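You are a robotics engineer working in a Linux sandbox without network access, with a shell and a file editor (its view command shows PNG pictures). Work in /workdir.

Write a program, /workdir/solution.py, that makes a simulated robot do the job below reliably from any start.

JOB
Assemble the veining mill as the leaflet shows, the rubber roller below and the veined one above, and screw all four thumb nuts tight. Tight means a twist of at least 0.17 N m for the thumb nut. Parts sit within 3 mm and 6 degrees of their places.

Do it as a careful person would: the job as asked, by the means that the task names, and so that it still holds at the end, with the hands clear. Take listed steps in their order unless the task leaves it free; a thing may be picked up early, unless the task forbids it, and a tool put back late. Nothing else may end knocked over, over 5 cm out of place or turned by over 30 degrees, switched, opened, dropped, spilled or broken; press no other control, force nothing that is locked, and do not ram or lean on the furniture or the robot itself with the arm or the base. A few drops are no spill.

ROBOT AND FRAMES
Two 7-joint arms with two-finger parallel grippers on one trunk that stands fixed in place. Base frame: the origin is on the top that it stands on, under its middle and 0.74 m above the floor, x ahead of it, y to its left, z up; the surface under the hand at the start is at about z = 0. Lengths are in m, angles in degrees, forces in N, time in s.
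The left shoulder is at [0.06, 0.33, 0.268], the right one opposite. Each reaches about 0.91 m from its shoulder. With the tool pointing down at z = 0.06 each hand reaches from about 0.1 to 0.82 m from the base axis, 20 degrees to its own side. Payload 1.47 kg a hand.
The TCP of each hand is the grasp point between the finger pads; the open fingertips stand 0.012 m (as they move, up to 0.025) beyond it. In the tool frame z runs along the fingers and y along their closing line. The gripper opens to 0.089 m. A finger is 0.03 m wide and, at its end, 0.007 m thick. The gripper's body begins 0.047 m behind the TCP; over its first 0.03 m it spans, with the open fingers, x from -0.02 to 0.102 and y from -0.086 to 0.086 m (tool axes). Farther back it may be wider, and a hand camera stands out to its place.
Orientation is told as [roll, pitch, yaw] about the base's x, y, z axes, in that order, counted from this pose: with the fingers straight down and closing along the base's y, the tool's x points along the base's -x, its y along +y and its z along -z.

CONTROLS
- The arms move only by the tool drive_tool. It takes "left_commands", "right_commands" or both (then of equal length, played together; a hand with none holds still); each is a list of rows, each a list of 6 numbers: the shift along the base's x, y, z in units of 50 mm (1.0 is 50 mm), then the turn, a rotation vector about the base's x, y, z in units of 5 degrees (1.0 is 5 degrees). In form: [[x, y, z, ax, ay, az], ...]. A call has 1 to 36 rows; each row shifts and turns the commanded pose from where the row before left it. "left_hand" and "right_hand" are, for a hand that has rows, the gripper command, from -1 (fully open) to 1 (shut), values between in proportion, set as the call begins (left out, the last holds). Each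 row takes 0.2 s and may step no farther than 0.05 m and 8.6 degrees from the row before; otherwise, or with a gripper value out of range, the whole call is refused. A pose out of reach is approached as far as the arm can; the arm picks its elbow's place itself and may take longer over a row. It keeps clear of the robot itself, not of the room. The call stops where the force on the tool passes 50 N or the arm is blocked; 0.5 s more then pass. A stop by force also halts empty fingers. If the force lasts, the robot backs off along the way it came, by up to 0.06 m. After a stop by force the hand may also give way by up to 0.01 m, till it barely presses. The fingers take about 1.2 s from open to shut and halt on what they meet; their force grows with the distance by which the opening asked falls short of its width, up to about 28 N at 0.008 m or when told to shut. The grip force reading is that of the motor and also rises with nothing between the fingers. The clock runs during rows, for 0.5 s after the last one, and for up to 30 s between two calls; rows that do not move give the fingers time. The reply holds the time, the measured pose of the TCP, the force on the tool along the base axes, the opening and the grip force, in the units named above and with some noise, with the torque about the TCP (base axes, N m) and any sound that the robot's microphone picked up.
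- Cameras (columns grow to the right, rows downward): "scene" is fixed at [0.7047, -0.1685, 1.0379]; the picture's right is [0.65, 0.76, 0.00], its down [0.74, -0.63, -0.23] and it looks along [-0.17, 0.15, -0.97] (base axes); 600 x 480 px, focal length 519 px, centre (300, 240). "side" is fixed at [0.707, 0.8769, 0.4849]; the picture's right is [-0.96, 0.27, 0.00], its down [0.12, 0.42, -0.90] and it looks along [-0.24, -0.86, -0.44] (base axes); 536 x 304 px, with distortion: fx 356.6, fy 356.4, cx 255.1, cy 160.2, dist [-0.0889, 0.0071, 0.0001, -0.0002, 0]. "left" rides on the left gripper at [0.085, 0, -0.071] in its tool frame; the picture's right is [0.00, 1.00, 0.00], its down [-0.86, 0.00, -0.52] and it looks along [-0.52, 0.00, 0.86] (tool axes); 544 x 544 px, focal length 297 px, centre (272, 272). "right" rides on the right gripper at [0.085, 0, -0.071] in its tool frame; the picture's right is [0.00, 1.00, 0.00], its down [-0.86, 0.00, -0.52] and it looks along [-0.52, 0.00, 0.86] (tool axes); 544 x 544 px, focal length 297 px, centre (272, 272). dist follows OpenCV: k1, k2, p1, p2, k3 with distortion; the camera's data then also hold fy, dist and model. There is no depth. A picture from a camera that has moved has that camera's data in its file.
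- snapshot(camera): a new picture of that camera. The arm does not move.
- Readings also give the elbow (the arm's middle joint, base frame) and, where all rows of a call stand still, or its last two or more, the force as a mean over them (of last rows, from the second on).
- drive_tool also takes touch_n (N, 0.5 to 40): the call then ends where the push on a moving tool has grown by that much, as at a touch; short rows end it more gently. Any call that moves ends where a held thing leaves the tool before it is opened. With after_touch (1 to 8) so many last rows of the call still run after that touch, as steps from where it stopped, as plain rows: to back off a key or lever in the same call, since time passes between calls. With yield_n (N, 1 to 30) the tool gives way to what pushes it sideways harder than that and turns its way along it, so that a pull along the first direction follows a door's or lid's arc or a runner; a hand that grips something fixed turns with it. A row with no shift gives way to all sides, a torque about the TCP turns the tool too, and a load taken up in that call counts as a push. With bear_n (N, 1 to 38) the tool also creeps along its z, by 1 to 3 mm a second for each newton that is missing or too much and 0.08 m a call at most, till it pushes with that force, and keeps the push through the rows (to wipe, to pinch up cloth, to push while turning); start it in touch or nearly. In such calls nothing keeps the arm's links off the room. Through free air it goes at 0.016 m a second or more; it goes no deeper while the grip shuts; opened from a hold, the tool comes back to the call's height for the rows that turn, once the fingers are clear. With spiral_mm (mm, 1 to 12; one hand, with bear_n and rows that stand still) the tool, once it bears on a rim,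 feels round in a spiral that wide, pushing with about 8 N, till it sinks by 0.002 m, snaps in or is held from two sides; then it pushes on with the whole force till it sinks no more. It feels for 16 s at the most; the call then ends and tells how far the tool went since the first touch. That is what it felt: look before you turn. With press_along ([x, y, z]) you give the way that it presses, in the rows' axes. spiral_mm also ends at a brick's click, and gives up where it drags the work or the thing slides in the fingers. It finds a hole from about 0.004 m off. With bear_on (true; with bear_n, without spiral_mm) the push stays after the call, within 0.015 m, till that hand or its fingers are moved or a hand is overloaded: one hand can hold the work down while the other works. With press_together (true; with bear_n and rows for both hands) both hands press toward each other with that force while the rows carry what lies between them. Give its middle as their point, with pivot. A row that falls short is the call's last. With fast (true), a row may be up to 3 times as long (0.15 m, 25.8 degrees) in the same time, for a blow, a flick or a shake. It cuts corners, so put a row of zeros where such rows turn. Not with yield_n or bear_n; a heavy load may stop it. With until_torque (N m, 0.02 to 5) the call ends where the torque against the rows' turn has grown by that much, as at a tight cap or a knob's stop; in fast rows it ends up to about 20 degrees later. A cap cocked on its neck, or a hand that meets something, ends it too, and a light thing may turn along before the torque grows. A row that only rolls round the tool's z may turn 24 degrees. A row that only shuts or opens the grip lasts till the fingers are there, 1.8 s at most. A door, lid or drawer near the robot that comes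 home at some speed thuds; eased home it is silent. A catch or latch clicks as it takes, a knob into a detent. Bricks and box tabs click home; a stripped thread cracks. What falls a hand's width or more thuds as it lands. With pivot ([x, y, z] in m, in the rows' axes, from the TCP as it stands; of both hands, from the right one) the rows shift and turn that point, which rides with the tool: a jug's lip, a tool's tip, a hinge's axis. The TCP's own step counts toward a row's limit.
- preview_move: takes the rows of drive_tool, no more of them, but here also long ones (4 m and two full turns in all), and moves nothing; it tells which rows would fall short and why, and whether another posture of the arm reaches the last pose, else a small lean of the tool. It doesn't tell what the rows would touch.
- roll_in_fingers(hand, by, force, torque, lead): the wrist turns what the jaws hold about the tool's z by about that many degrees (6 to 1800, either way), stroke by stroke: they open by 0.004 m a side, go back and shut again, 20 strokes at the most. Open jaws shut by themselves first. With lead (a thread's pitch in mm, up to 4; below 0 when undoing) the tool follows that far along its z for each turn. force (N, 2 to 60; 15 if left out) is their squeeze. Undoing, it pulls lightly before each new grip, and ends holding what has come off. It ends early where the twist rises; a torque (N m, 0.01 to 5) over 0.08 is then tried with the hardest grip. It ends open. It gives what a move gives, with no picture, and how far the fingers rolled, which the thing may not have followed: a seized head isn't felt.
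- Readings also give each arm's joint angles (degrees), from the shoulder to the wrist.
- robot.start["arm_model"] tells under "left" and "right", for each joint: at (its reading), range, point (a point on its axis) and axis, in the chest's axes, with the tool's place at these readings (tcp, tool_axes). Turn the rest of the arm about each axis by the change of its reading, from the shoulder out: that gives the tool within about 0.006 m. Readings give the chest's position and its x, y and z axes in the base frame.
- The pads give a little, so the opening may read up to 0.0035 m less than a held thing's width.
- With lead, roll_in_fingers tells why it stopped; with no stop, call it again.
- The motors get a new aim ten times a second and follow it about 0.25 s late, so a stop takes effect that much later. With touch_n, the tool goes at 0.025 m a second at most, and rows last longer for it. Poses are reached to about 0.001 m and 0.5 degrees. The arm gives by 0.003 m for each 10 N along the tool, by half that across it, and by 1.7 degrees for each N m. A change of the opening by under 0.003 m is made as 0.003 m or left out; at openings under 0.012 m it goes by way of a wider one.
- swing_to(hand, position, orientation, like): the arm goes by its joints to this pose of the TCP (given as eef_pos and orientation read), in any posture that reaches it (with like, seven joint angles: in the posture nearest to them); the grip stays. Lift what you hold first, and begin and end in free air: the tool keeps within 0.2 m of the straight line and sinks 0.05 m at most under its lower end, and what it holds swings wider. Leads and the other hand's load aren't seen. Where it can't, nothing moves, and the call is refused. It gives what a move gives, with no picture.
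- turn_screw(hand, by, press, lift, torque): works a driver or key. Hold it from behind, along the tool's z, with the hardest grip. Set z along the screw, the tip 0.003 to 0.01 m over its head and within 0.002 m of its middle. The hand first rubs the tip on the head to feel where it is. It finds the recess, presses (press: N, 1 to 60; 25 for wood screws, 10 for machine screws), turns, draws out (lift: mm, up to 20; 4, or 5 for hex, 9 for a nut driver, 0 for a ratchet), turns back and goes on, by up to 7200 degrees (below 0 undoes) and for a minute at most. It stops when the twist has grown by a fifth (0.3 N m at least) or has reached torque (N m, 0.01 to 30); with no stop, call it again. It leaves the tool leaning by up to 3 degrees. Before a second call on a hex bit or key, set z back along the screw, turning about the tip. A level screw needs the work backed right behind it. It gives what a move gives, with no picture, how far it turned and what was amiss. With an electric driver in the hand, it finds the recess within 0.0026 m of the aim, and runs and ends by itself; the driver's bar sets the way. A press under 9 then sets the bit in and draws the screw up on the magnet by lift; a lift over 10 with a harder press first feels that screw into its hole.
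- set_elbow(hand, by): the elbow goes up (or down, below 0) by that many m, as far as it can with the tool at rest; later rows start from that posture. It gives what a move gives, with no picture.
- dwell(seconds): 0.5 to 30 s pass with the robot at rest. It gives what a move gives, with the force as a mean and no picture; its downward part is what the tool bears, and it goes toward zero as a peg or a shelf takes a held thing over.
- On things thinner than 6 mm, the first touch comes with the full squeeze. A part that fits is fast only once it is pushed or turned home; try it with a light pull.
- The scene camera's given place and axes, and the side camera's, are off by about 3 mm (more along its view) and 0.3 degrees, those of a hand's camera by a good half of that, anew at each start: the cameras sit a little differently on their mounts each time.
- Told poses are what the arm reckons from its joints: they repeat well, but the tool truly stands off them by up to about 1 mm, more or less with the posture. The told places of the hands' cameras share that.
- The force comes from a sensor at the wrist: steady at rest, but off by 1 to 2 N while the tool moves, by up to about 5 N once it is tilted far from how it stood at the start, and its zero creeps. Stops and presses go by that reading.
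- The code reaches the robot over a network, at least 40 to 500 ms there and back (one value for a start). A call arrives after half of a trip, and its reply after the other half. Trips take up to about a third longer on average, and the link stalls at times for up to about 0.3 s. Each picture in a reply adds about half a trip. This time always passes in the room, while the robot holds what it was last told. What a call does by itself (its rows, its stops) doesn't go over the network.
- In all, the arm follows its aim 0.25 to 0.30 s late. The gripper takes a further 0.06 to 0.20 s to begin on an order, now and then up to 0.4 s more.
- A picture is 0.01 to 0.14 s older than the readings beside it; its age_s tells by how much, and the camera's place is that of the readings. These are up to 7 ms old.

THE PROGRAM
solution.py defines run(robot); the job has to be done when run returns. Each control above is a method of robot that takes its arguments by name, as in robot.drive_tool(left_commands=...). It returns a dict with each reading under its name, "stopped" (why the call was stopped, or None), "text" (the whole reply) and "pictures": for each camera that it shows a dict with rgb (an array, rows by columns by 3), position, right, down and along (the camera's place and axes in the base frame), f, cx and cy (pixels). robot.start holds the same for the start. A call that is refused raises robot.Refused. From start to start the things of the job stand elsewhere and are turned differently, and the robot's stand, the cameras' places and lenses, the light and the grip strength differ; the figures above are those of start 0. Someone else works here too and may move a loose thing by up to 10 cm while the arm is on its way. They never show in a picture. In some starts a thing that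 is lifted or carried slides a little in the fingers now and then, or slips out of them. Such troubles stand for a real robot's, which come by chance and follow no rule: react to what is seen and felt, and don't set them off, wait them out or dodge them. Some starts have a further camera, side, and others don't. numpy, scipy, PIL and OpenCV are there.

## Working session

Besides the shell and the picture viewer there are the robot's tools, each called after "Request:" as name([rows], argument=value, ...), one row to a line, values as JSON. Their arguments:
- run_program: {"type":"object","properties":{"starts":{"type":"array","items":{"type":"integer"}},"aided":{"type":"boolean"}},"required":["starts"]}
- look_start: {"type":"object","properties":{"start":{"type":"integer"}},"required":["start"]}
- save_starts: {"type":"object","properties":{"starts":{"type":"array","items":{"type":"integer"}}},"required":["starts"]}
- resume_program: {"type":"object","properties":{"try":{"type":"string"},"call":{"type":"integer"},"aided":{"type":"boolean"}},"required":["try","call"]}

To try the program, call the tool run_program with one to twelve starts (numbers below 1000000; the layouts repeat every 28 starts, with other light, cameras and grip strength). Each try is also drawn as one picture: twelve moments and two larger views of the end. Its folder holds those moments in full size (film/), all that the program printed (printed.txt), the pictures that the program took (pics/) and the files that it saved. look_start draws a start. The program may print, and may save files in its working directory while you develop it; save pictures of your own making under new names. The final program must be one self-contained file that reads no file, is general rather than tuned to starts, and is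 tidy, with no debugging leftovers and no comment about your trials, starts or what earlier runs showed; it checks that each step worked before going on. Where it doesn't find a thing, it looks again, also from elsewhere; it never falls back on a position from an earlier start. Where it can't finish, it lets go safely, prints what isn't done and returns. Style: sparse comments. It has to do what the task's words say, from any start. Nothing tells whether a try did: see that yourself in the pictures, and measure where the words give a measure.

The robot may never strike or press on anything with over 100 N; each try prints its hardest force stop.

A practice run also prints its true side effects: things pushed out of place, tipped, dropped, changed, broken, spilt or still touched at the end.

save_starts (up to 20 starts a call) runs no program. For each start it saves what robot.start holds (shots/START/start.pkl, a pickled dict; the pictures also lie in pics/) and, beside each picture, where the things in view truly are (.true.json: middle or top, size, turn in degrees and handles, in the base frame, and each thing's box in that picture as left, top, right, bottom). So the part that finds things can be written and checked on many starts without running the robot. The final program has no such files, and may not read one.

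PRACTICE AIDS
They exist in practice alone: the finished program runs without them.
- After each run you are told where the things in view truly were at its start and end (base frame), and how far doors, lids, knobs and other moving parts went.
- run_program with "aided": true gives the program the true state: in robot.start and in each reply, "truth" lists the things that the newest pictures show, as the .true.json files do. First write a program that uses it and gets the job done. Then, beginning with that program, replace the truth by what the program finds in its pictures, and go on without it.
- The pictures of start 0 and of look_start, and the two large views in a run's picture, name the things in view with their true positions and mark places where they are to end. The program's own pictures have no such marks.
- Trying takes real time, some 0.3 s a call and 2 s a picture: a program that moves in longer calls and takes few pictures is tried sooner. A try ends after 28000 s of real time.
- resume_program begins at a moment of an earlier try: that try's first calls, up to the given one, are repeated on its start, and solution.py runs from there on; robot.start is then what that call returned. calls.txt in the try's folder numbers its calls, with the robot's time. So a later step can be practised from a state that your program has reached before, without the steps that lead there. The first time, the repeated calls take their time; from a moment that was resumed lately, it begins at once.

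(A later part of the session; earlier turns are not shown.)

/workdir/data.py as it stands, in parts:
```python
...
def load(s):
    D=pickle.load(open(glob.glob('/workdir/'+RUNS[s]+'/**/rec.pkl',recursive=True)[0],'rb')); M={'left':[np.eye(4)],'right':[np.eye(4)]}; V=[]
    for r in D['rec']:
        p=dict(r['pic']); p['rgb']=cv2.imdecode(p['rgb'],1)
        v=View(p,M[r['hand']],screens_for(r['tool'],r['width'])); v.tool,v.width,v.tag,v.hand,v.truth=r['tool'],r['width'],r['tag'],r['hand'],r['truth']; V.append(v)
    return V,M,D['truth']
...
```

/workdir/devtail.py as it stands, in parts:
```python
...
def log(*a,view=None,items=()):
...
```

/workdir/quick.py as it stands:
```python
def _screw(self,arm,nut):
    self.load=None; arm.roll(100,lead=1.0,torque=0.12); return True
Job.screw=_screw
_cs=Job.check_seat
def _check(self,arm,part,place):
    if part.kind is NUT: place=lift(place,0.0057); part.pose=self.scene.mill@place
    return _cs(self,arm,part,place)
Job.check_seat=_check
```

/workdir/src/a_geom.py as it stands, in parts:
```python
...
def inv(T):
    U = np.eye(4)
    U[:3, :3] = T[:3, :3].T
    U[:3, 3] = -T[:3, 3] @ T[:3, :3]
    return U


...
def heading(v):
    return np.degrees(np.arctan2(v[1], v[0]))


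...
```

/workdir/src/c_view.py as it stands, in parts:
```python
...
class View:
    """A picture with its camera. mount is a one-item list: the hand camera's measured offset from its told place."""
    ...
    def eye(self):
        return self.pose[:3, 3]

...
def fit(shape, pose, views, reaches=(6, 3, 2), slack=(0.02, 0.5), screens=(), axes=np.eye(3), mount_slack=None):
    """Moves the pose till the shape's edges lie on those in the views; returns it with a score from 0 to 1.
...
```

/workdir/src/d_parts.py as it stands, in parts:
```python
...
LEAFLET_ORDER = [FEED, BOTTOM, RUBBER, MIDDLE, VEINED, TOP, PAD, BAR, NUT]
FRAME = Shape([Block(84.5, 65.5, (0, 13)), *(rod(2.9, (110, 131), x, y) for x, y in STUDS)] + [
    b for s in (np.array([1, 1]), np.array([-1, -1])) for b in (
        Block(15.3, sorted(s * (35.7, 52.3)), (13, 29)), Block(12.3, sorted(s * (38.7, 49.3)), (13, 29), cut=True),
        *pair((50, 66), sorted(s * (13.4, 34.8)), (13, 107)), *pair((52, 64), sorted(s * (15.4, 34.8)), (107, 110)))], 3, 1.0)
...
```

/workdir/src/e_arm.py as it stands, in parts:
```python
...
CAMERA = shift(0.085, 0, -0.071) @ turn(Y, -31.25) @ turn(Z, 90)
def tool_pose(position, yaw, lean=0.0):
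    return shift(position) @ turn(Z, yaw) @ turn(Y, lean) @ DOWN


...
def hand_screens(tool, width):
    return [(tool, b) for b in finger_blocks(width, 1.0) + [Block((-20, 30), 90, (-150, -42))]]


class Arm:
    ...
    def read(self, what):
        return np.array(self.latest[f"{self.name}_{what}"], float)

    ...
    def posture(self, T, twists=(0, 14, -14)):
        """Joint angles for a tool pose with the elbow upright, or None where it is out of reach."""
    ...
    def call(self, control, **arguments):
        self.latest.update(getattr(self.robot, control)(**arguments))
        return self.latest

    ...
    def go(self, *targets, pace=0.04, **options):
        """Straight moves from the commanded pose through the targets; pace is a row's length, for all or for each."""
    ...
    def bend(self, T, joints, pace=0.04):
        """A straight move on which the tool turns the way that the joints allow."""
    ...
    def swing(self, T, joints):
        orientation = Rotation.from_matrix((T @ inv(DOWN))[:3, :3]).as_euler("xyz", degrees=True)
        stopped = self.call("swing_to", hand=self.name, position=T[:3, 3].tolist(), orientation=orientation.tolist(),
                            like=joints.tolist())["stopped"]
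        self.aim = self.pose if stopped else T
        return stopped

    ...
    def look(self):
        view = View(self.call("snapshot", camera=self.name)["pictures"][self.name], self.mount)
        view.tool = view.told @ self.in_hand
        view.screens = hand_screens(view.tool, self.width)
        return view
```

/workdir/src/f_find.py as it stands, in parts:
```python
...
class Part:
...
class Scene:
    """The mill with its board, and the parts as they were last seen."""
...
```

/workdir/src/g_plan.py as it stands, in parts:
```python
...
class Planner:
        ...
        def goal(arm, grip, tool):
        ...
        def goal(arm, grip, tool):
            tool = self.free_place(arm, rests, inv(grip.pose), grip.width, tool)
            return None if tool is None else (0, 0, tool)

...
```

View /workdir/v/a.png

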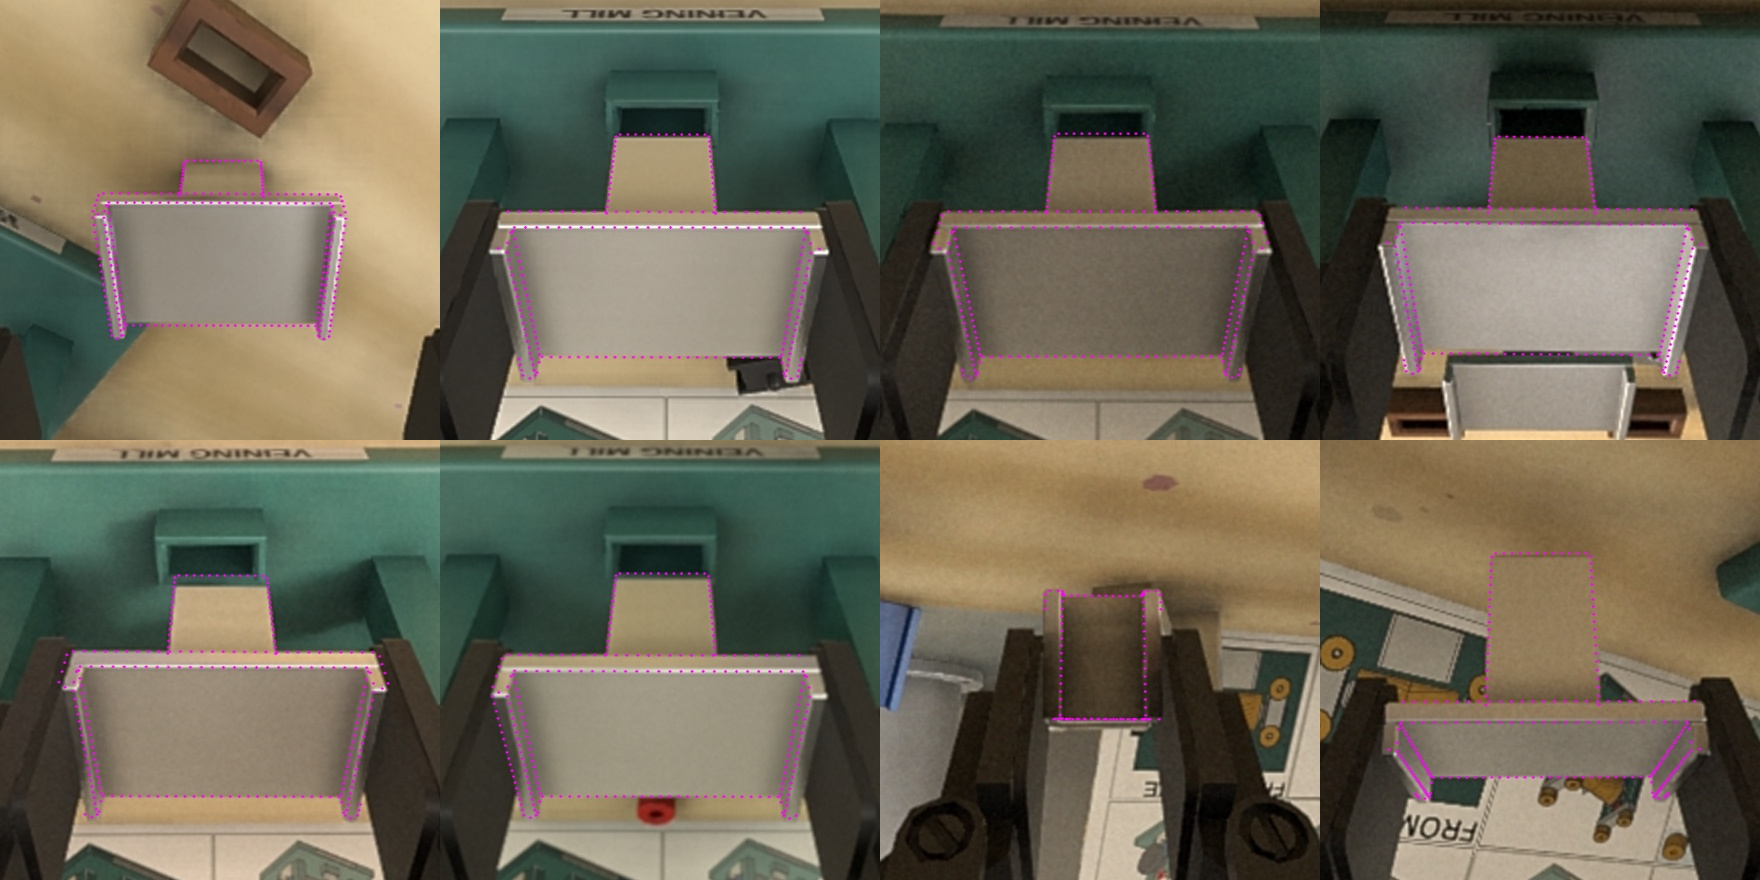

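```bash
cd /workdir; grep -h calib runs/019_start{7,3,1}/log.txt | cut -c13-140; cat > rec.py <<'E'
exec(open('/workdir/dev.py').read())
def pp(T): return np.r_[T[:3,3]*1e3,Rotation.from_matrix(T[:3,:3]).as_euler('xyz',degrees=True)].round(1).tolist()
def many(path):
    out=[]
    with open(path,'rb') as f:
        while True:
            try: out.append(pickle.load(f))
            except EOFError: return out
def states(run): return many(f'/workdir/runs/{run}/states.pkl')
def views(run,calls=None,mounts=None):
    out=[]
    for r in many(f'/workdir/runs/{run}/views.pkl'):
        if calls is not None and not calls(r['call']): continue
        p=dict(r['pic']); p['rgb']=cv2.imdecode(p['rgb'],1)
        v=View(p,mounts[r['hand']] if mounts else [r['mount']]); v.tool=r['tool']; v.screens=hand_screens(v.tool,r['width']); v.call=r['call']; v.hand=r['hand']; v.width=r['width']; out.append(v)
    return out
KINDS={k.name:k for k in LEAFLET_ORDER}
def scene_of(st):
    sc=Scene(st['mill']); sc.wood=st['wood']
    for n,pose,score,seated,inspected in st['parts']:
        p=Part(KINDS[n],pose,score); p.seated,p.inspected=seated,inspected; sc.parts.append(p)
    return sc
def arms_of(s):
    class R: pass
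    r=R(); r.start=pickle.load(open(f'/workdir/shots/{s}/start.pkl','rb')); l=dict(r.start)
    return [Arm(r,n,l) for n in('left','right')]
E
cat > /tmp/t.py <<'E'
exec(open('/workdir/rec.py').read())
for run in('019_start7','019_start3'):
  st=states(run)[0]
  for hand in('left','right'):
    M={hand:[st['arms'][hand][0].copy()]}; M['left' if hand=='right' else 'right']=[np.eye(4)]
    V=[v for v in views(run,lambda c:c<=63,M) if v.hand==hand]; mill=st['arms'][hand][1]
    print(run,hand,pp(mill),pp(M[hand][0]))
    for v in V:
        T,s=fit(FRAME,mill,[v],(5,3,2),((0.004,0.004,0.004),(0.01,0.01,0.01)))
        if s>0.3: print('  ',v.call,pp(v.tool)[:3],round(heading(-v.tool[:3,0])),pp(inv(mill)@T),round(s,2))
E
OMP_NUM_THREADS=1 python /tmp/t.py
```

```text
calib right [424.9, 20.2, 9.0, 0.0, 0.0, 90.0] [-0.8, 1.1, 1.2, 0.1, 0.3, -0.1] 0.5779446686299512 
calib left [424.3, 20.7, 9.0, -0.0, -0.0, 90.0] [1.9, -1.4, -1.0, 0.1, 0.1, -0.2] 0.47299719923995764 
calib right [423.4, 20.2, 9.0, -0.0, 0.0, 90.2] [-2.3, -1.4, -1.8, -0.0, 0.2, -0.3] 0.49046978309343325 
calib left [424.5, 18.8, 9.0, -0.0, -0.0, 89.9] [0.0, 1.6, 3.0, -0.2, -0.2, -0.1] 0.604264957382924 
calib right [424.4, 19.5, 9.0, 0.0, 0.0, 89.9] [0.1, -0.8, 0.3, -0.1, 0.1, -0.1] 0.4913371124914371 
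calib left [425.8, 19.5, 9.0, -0.0, 0.0, 90.0] [-2.2, 1.6, -2.8, -0.2, 0.1, -0.5] 0.5379133548297461 
019_start7 left [424.3, 20.7, 9.0, -0.0, -0.0, 90.0] [1.9, -1.4, -1.0, 0.1, 0.1, -0.2]
   40 [527.9, 403.4, 216.9] -180 [-1.2, -1.1, -0.0, -0.0, 0.0, -0.0] 0.63
   43 [526.9, 243.2, 217.1] -180 [-0.8, 0.8, -0.8, 0.1, -0.1, 0.1] 0.45
   46 [346.9, 244.8, 216.8] -180 [-0.2, 0.1, 0.6, 0.0, 0.4, 0.0] 0.54
   49 [345.8, 84.2, 217.7] -180 [-0.1, -0.2, -0.4, -0.1, -0.2, -0.0] 0.53
   52 [525.7, 83.1, 216.8] -180 [-0.1, 0.9, -0.9, -0.1, -0.2, 0.1] 0.53
   55 [421.3, 23.9, 199.0] 90 [0.1, -0.3, -0.2, -0.1, 0.1, -0.0] 0.51
   59 [419.6, 24.8, 198.9] 180 [0.4, 0.4, -1.0, -0.0, -0.2, -0.0] 0.46
   63 [419.3, 23.9, 199.3] -90 [0.4, 0.2, -0.4, 0.1, -0.2, -0.0] 0.49
019_start7 right [424.9, 20.2, 9.0, 0.0, 0.0, 90.0] [-0.8, 1.1, 1.2, 0.1, 0.3, -0.1]
   9 [525.2, -326.3, 217.0] -180 [2.5, 1.5, -1.4, -0.3, -0.2, -0.1] 0.59
   12 [525.1, -197.1, 216.7] -180 [0.8, 0.6, -0.6, 0.1, -0.0, -0.1] 0.57
   15 [345.3, -195.1, 216.9] 180 [0.8, -0.2, -0.4, -0.2, -0.2, -0.1] 0.65
   18 [346.2, -55.9, 217.1] 180 [-0.4, -0.1, -0.1, -0.1, 0.2, 0.0] 0.62
   21 [526.3, -56.8, 217.0] 180 [0.0, 0.5, -0.4, 0.0, 0.2, -0.0] 0.62
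   24 [421.6, 23.0, 199.4] 90 [0.2, 0.2, -0.1, 0.2, 0.1, 0.1] 0.6
   28 [421.2, 24.4, 198.9] 180 [-0.3, -0.3, -0.4, -0.1, 0.2, 0.0] 0.56
   32 [419.6, 24.7, 199.0] -90 [-0.1, 0.1, -0.4, -0.0, -0.1, 0.0] 0.6
019_start3 left [424.5, 18.8, 9.0, -0.0, -0.0, 89.9] [0.0, 1.6, 3.0, -0.2, -0.2, -0.1]
   40 [530.4, 396.8, 216.3] 180 [-0.9, 0.0, 0.1, -0.1, 0.1, -0.0] 0.79
   43 [531.4, 237.1, 216.8] 180 [-1.0, 1.2, -1.6, -0.1, -0.1, -0.0] 0.65
   46 [351.2, 236.8, 216.4] 180 [-0.1, 0.1, -0.1, -0.0, 0.3, -0.1] 0.66
   49 [350.5, 77.3, 216.8] 180 [0.2, -0.3, -0.2, -0.1, -0.2, -0.1] 0.65
   52 [530.3, 76.2, 216.8] 180 [-0.5, 1.1, -1.2, -0.0, -0.0, 0.0] 0.65
   55 [424.0, 18.7, 198.8] 90 [-0.1, 0.1, -0.2, -0.2, 0.1, -0.1] 0.62
   59 [424.4, 17.3, 198.6] 180 [0.4, -0.1, -0.5, -0.1, -0.2, -0.1] 0.59
   63 [425.6, 17.4, 198.4] -90 [-0.1, -0.0, 0.1, 0.0, -0.1, -0.0] 0.63
019_start3 right [423.4, 20.2, 9.0, -0.0, 0.0, 90.2] [-2.3, -1.4, -1.8, -0.0, 0.2, -0.3]
   9 [528.4, -333.5, 217.1] 180 [1.6, 0.9, -0.9, -0.5, 0.0, 0.1] 0.37
   12 [528.4, -202.9, 217.4] 180 [0.6, 0.3, -0.2, -0.1, -0.1, -0.1] 0.48
   15 [348.3, -202.3, 217.2] 180 [0.9, -0.5, 0.4, -0.3, -0.3, -0.2] 0.51
   18 [349.1, -63.2, 217.0] 180 [-0.5, 0.0, -0.7, -0.1, 0.3, -0.1] 0.56
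   21 [528.7, -62.4, 217.3] 180 [-0.1, 0.3, -0.2, -0.1, 0.1, 0.0] 0.54
   24 [423.4, 19.8, 199.5] 90 [-0.2, 0.0, -0.1, 0.1, 0.2, -0.0] 0.55
   28 [423.3, 18.7, 199.4] 180 [0.1, -0.1, 0.0, -0.0, 0.0, 0.0] 0.5
   32 [423.6, 17.6, 199.8] -90 [0.3, -0.0, 0.3, -0.0, -0.1, 0.1] 0.55
```

```bash
cd /workdir; cat > /tmp/t.py <<'E'
exec(open('/workdir/rec.py').read())
import re
for run in('019_start7',):
  R={r['call']:r for r in many(f'runs/{run}/views.pkl')}
  for l in open(f'runs/{run}/log.txt'):
    c=int(l.split()[0]) if l.split() and l.split()[0].isdigit() else 0
    if c>320: break
    if ' plan ' in l and 'None' not in l: goal=eval(re.findall(r'\[[^]]*\]',l)[-1]); print(l.split()[3],l.split("'")[1],'goal',goal[:2],goal[5],end=' ')
    if 'in hand' in l: print('look',(np.array(pp(R[c]['tool'])[:2])-goal[:2]).round(1),'inh',re.findall(r'\[[^]]*\]',l)[1],end=' '); k=1
    if ' frame ' in l and k: print('fr',eval(re.findall(r'\[[^]]*\]',l)[0])[:2],end=' '); k=0
    if ' down ' in l: last=re.findall(r'\[[^]]*\]',l)
    if ' seated [' in l: print('down',*last,'after',(np.array(pp(R[c]['tool'])[:2])-goal[:2]).round(1))
E
OMP_NUM_THREADS=1 python /tmp/t.py
```

```text
feed left goal [473.3, 20.7] -0.0 look [-0.4  0.3] inh [-0.99  1.04  1.17] fr [0.1, 1.0] down [ 1.8 -1.3] [ 2.6 -1.3  2. ] after [-1.3  2.1]
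feed left goal [375.3, 20.7] 180.0 look [-0.1 -0.1] inh [-0.58  1.06  1.06] fr [0.8, -0.1] down [ 0.1 -0.4] [-0.4 -0.8  0.6] after [ 1.3 -0.1]
bottom right goal [424.3, -37.3] -0.0 look [1.2 0.8] inh [-2.04  0.68  0.26] fr [-0.2, 0.3] down [ 0.3 -0.2] [ 0.1 -0.2 -0.1] after [2.2 0.6]
bottom left goal [424.3, 78.7] -0.0 look [-0.4  1.5] inh [-0.07  1.26 -0.24] fr [-0.2, 0.6] down [ 0.6 -1.3] [ 1.8 -2.9  1.1] after [-0.7  3. ]
rubber right goal [424.3, 20.7] 90.0 rubber right goal [424.3, 16.7] 90.0 look [-0.8  1.3] inh [-1.41  0.61  0.17] fr [0.1, -0.2] down [0.2 0.7] [-0.1 -0.4 -2.5] after [0.1 2.7]
middle left goal [424.3, -37.3] -0.0 look [-1.   1.3] inh [-0.55  1.05  1.02] fr [0.4, 0.9] down [ 1.2 -1.7] [ 2.1 -3.7  1.9] after [-1.7  2.9]
middle left goal [424.3, 78.7] -0.0 look [-0.2  1.2] inh [-1.39  1.05  1.02] fr [0.3, 0.4] down [ 0.7 -1.5] [ 0.4 -2.5  3.7] after [0.6 2.7]
veined right goal [424.3, 20.7] 90.0 look [-0.6  1.6] inh [-0.93  0.62 -0.38] fr [0.2, -0.0] down [-0.5 -0.5] [ 0.3 -0.3 -3.1] after [-1.2  2.2]
top left goal [424.3, -37.3] -0.0 top left goal [424.3, -37.3] -0.0 look [-0.2  2.3] inh [-1.67  1.08  0.81] fr [0.4, 1.2] down [ 0.4 -0.6] [-0.1 -3.1  1.1] after [1.1 3.2]
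top left goal [424.3, 78.7] -0.0 look [-0.2  1.2] inh [-1.07  1.15  0.91] fr [0.2, 1.0] down [ 1.6 -1.3] [ 2.8 -3.3  2.1] after [-0.7  3.1]
spring left goal [424.3, -37.3] -0.0 look [-0.5  1.5] inh [-0.75  1.1   1.22] fr [0.6, 1.0] down [ 0.8 -2. ] [ 3.  -4.6 -1.8] after [-2.4  2.9]
spring left goal [422.3, 78.7] -0.0 look [-0.4  1.5] inh [0.67 1.02 0.84] fr [0.2, 0.1] down [ 0.3 -1.7] [-0.2 -3.3  1.9] after [-2.3  2.9]
yoke left goal [424.3, -37.3] -0.0 look [-1.2  1. ] inh [0.31 1.16 0.78] fr [0.5, 0.5] down [ 0.1 -1.2] [ 1.2 -2.8  2. ] after [-2.1  2.7]
```

```bash
cd /workdir; cat > /tmp/t.py <<'E'
exec(open('/workdir/rec.py').read())
for s in (0,1,3,7,9,21):
    print(s,[(np.array(inv(a.in_hand)[:3,3]*1e3).round(2).tolist(),pp(inv(CAMERA)@inv(a.in_hand))[3:]) for a in arms_of(s)])
import json
j=json.load(open('runs/014_start9/pics/362_left.json')); print(j)
j['rgb']=np.zeros((544,544,3),np.uint8)
a=arms_of(9)[0]; print(pp(View(j,[np.eye(4)]).told@a.in_hand))
E
OMP_NUM_THREADS=1 python /tmp/t.py
```

```text
0 [([85.18, -0.42, -69.65], [0.0, 0.0, -0.1]), ([85.9, 0.22, -70.7], [-0.0, -0.0, -0.0])]
1 [([85.15, -0.27, -70.4], [0.1, -0.1, -0.0]), ([85.7, -0.1, -70.6], [0.1, -0.1, -0.0])]
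3 [([85.43, -0.65, -70.15], [0.1, -0.0, -0.1]), ([85.7, -0.18, -70.3], [0.2, -0.0, -0.1])]
7 [([85.1, 0.9, -69.7], [0.1, 0.0, 0.1]), ([84.3, 0.58, -70.8], [0.2, 0.1, 0.1])]
9 [([85.1, 0.7, -69.9], [0.1, -0.1, -0.1]), ([84.3, 0.52, -70.9], [0.1, -0.0, -0.1])]
21 [([85.1, 0.28, -69.8], [0.0, 0.1, 0.0]), ([84.4, 0.07, -70.6], [0.0, 0.1, 0.1])]
{'position': [0.3838, 0.0066, 0.2341], 'right': [0.5604, 0.828, 0.0155], 'down': [0.7239, -0.4989, 0.4767], 'along': [0.4025, -0.2559, -0.8789], 'f': 297.0, 'cx': 272.0, 'cy': 272.0, 'age_s': 0.03}
[451.7, -38.8, 160.2, 179.0, -2.7, 145.9]
```

```bash
cd /workdir; cat src/a_geom.py src/b_shape.py src/c_view.py src/d_parts.py src/e_arm.py > solution.py; cat >> solution.py <<'E'
def run(robot):
    l=dict(robot.start)
    for n in('left','right'):
        a=Arm(robot,n,l); y=a.shoulder[1]
        T=tool_pose([0.36,y,0.25],180); a.swing(T,a.posture(T)); out=[]
        for yaw in (180,90,0):
            T=tool_pose([0.36,y,0.25],yaw); a.bend(T,a.posture(T)); p=a.pose; v=a.look(); a.call('dwell',seconds=0.5)
            out.append(((v.told@inv(CAMERA))[:3,3]*1e3-a.pose[:3,3]*1e3).round(1).tolist()); out.append(((a.pose-p)[:3,3]*1e3).round(1).tolist())
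        print(n,out)
        for x in np.arange(0.33,0.26,-0.004):
            s=a.go(tool_pose([x,y,0.25],0))
            if s or abs(a.pose[0,3]-x)>0.002: break
        print(n,round(x,3),a.pose[0,3],s and s[:60],a.read('joint angles')[:4],a.read('elbow'))
        a.go(tool_pose([0.36,y,0.25],0))
E
```

```text
(no output)
```

Request:
run_program(starts=[1,19])

```text
start 1: the program crashed; ended at 11 s after 7 calls; force stops 0; side effects: none; picture: runs/020_start1/film.png
truly, at the start (base frame, m): feed plate middle [0.626, -0.137, 0.036], turned -62.0 degrees; bottom bearing middle [0.619, 0.334, 0.022], turned -180.0 degrees; middle bearing middle [0.523, 0.379, 0.03], turned 65.0 degrees; top bearing middle [0.346, 0.434, 0.017], turned -150.0 degrees; spring pad middle [0.382, 0.352, 0.015], turned -80.0 degrees; yoke bar middle [0.518, 0.048, 0.014], turned 172.0 degrees; feed plate middle [0.355, 0.265, 0.036], turned 115.0 degrees; bottom bearing middle [0.278, 0.266, 0.02], turned 136.0 degrees; middle bearing middle [0.275, 0.339, 0.026], turned 67.0 degrees; top bearing middle [0.611, 0.219, 0.02], turned 171.0 degrees; spring pad middle [0.451, 0.339, 0.015], turned 101.0 degrees; yoke bar middle [0.298, 0.437, 0.012], turned -12.0 degrees; rubber roller middle [0.535, -0.245, 0.033], turned 90.0 degrees; veined roller middle [0.373, -0.303, 0.033], turned 99.0 degrees; thumb nut middle [0.455, 0.444, 0.012], turned 176.0 degrees; thumb nut middle [0.645, 0.038, 0.009], turned 35.0 degrees
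truly, at the end (base frame, m): feed plate middle [0.626, -0.137, 0.036], turned -62.0 degrees; bottom bearing middle [0.619, 0.334, 0.022], turned -180.0 degrees; middle bearing middle [0.523, 0.379, 0.03], turned 65.0 degrees; top bearing middle [0.346, 0.434, 0.017], turned -150.0 degrees; spring pad middle [0.382, 0.352, 0.015], turned -80.0 degrees; yoke bar middle [0.518, 0.048, 0.014], turned 172.0 degrees; feed plate middle [0.355, 0.265, 0.036], turned 115.0 degrees; bottom bearing middle [0.278, 0.266, 0.02], turned 136.0 degrees; middle bearing middle [0.275, 0.339, 0.026], turned 67.0 degrees; top bearing middle [0.611, 0.219, 0.02], turned 171.0 degrees; spring pad middle [0.451, 0.339, 0.015], turned 101.0 degrees; yoke bar middle [0.298, 0.437, 0.012], turned -12.0 degrees; rubber roller middle [0.535, -0.245, 0.033], turned 90.0 degrees; veined roller middle [0.373, -0.303, 0.033], turned 99.0 degrees; thumb nut middle [0.455, 0.444, 0.012], turned 176.0 degrees; thumb nut middle [0.645, 0.038, 0.009], turned 35.0 degrees
Traceback (most recent call last):
  File "solution.py", line 633, in run
    T=tool_pose([0.36,y,0.25],yaw); a.bend(T,a.posture(T)); p=a.pose; v=a.look(); a.call('dwell',seconds=0.5)
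                                    ~~~~~~^^^^^^^^^^^^^^^^
  File "solution.py", line 596, in bend
    first, last = inv(self.chain(start)[2]) @ before, inv(self.chain(joints)[2]) @ T
                                                          ~~~~~~~~~~^^^^^^^^
  File "solution.py", line 525, in chain
    for point, axis, change in zip(m["point"], unit(m["axis"]), joints - m["at"]):
                                                                ~~~~~~~^~~~~~~~~
TypeError: unsupported operand type(s) for -: 'NoneType' and 'float'

start 19: the program crashed; ended at 10 s after 7 calls; force stops 0; side effects: none; picture: runs/020_start19/film.png
truly, at the start (base frame, m): feed plate middle [0.612, -0.343, 0.036], turned -128.0 degrees; bottom bearing middle [0.513, 0.13, 0.022], turned 1.0 degrees; middle bearing middle [0.346, 0.133, 0.03], turned 39.0 degrees; top bearing middle [0.625, 0.219, 0.02], turned -18.0 degrees; spring pad middle [0.324, -0.083, 0.015], turned -87.0 degrees; yoke bar middle [0.286, 0.326, 0.014], turned -6.0 degrees; feed plate middle [0.557, 0.254, 0.036], turned 58.0 degrees; bottom bearing middle [0.603, 0.389, 0.019], turned 169.0 degrees; middle bearing middle [0.408, 0.143, 0.03], turned 140.0 degrees; top bearing middle [0.489, 0.342, 0.02], turned 176.0 degrees; spring pad middle [0.618, 0.088, 0.015], turned 9.0 degrees; yoke bar middle [0.566, 0.319, 0.014], turned -89.0 degrees; rubber roller middle [0.599, -0.161, 0.029], turned 118.0 degrees; veined roller middle [0.367, -0.324, 0.033], turned -3.0 degrees; thumb nut middle [0.488, 0.232, 0.017], turned 93.0 degrees; thumb nut middle [0.313, 0.229, 0.017], turned 179.0 degrees
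truly, at the end (base frame, m): feed plate middle [0.612, -0.343, 0.036], turned -128.0 degrees; bottom bearing middle [0.513, 0.13, 0.022], turned 1.0 degrees; middle bearing middle [0.346, 0.133, 0.03], turned 39.0 degrees; top bearing middle [0.625, 0.219, 0.02], turned -18.0 degrees; spring pad middle [0.324, -0.083, 0.015], turned -87.0 degrees; yoke bar middle [0.286, 0.326, 0.014], turned -6.0 degrees; feed plate middle [0.557, 0.254, 0.036], turned 58.0 degrees; bottom bearing middle [0.603, 0.389, 0.019], turned 169.0 degrees; middle bearing middle [0.408, 0.143, 0.03], turned 140.0 degrees; top bearing middle [0.489, 0.342, 0.02], turned 176.0 degrees; spring pad middle [0.618, 0.088, 0.015], turned 9.0 degrees; yoke bar middle [0.566, 0.319, 0.014], turned -89.0 degrees; rubber roller middle [0.599, -0.161, 0.029], turned 118.0 degrees; veined roller middle [0.367, -0.324, 0.033], turned -3.0 degrees; thumb nut middle [0.488, 0.232, 0.017], turned 93.0 degrees; thumb nut middle [0.313, 0.229, 0.017], turned 179.0 degrees
Traceback (most recent call last):
  File "solution.py", line 633, in run
    T=tool_pose([0.36,y,0.25],yaw); a.bend(T,a.posture(T)); p=a.pose; v=a.look(); a.call('dwell',seconds=0.5)
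                                    ~~~~~~^^^^^^^^^^^^^^^^
  File "solution.py", line 596, in bend
    first, last = inv(self.chain(start)[2]) @ before, inv(self.chain(joints)[2]) @ T
                                                          ~~~~~~~~~~^^^^^^^^
  File "solution.py", line 525, in chain
    for point, axis, change in zip(m["point"], unit(m["axis"]), joints - m["at"]):
                                                                ~~~~~~~^~~~~~~~~
TypeError: unsupported operand type(s) for -: 'NoneType' and 'float'
```

```bash
cd /workdir && ls && wc -l src/*.py devtail.py quick.py && cat build.sh && ls runs | tail -20
```

```text
base.py
build.sh
calib.pkl
data.py
dev.py
devtail.py
exp.py
geo.py
lg.sh
m1.py
m2.py
m3.py
mount9L.pkl
mounts.pkl
o1.txt
o2.txt
pics
quick.py
rec.py
runs
sc28.pkl
sc29.pkl
shots
solution.py
src
start0
t.py
tf.py
tools_truth.py
tp.py
v
   82 src/a_geom.py
  126 src/b_shape.py
  149 src/c_view.py
   99 src/d_parts.py
  170 src/e_arm.py
  242 src/f_find.py
  215 src/g_plan.py
  431 src/h_job.py
   64 devtail.py
    8 quick.py
 1586 total
cd /workdir; cat src/*.py devtail.py > solution.py; python -c "exec(open('solution.py').read())"
012_start28
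012_start30
012_start31
012_start32
012_start35
012_start40
012_start49
012_start55
013_start9
014_start9
015_start9
016_start9
017_start9
018_start9
019_start1
019_start21
019_start3
019_start7
020_start1
020_start19
```

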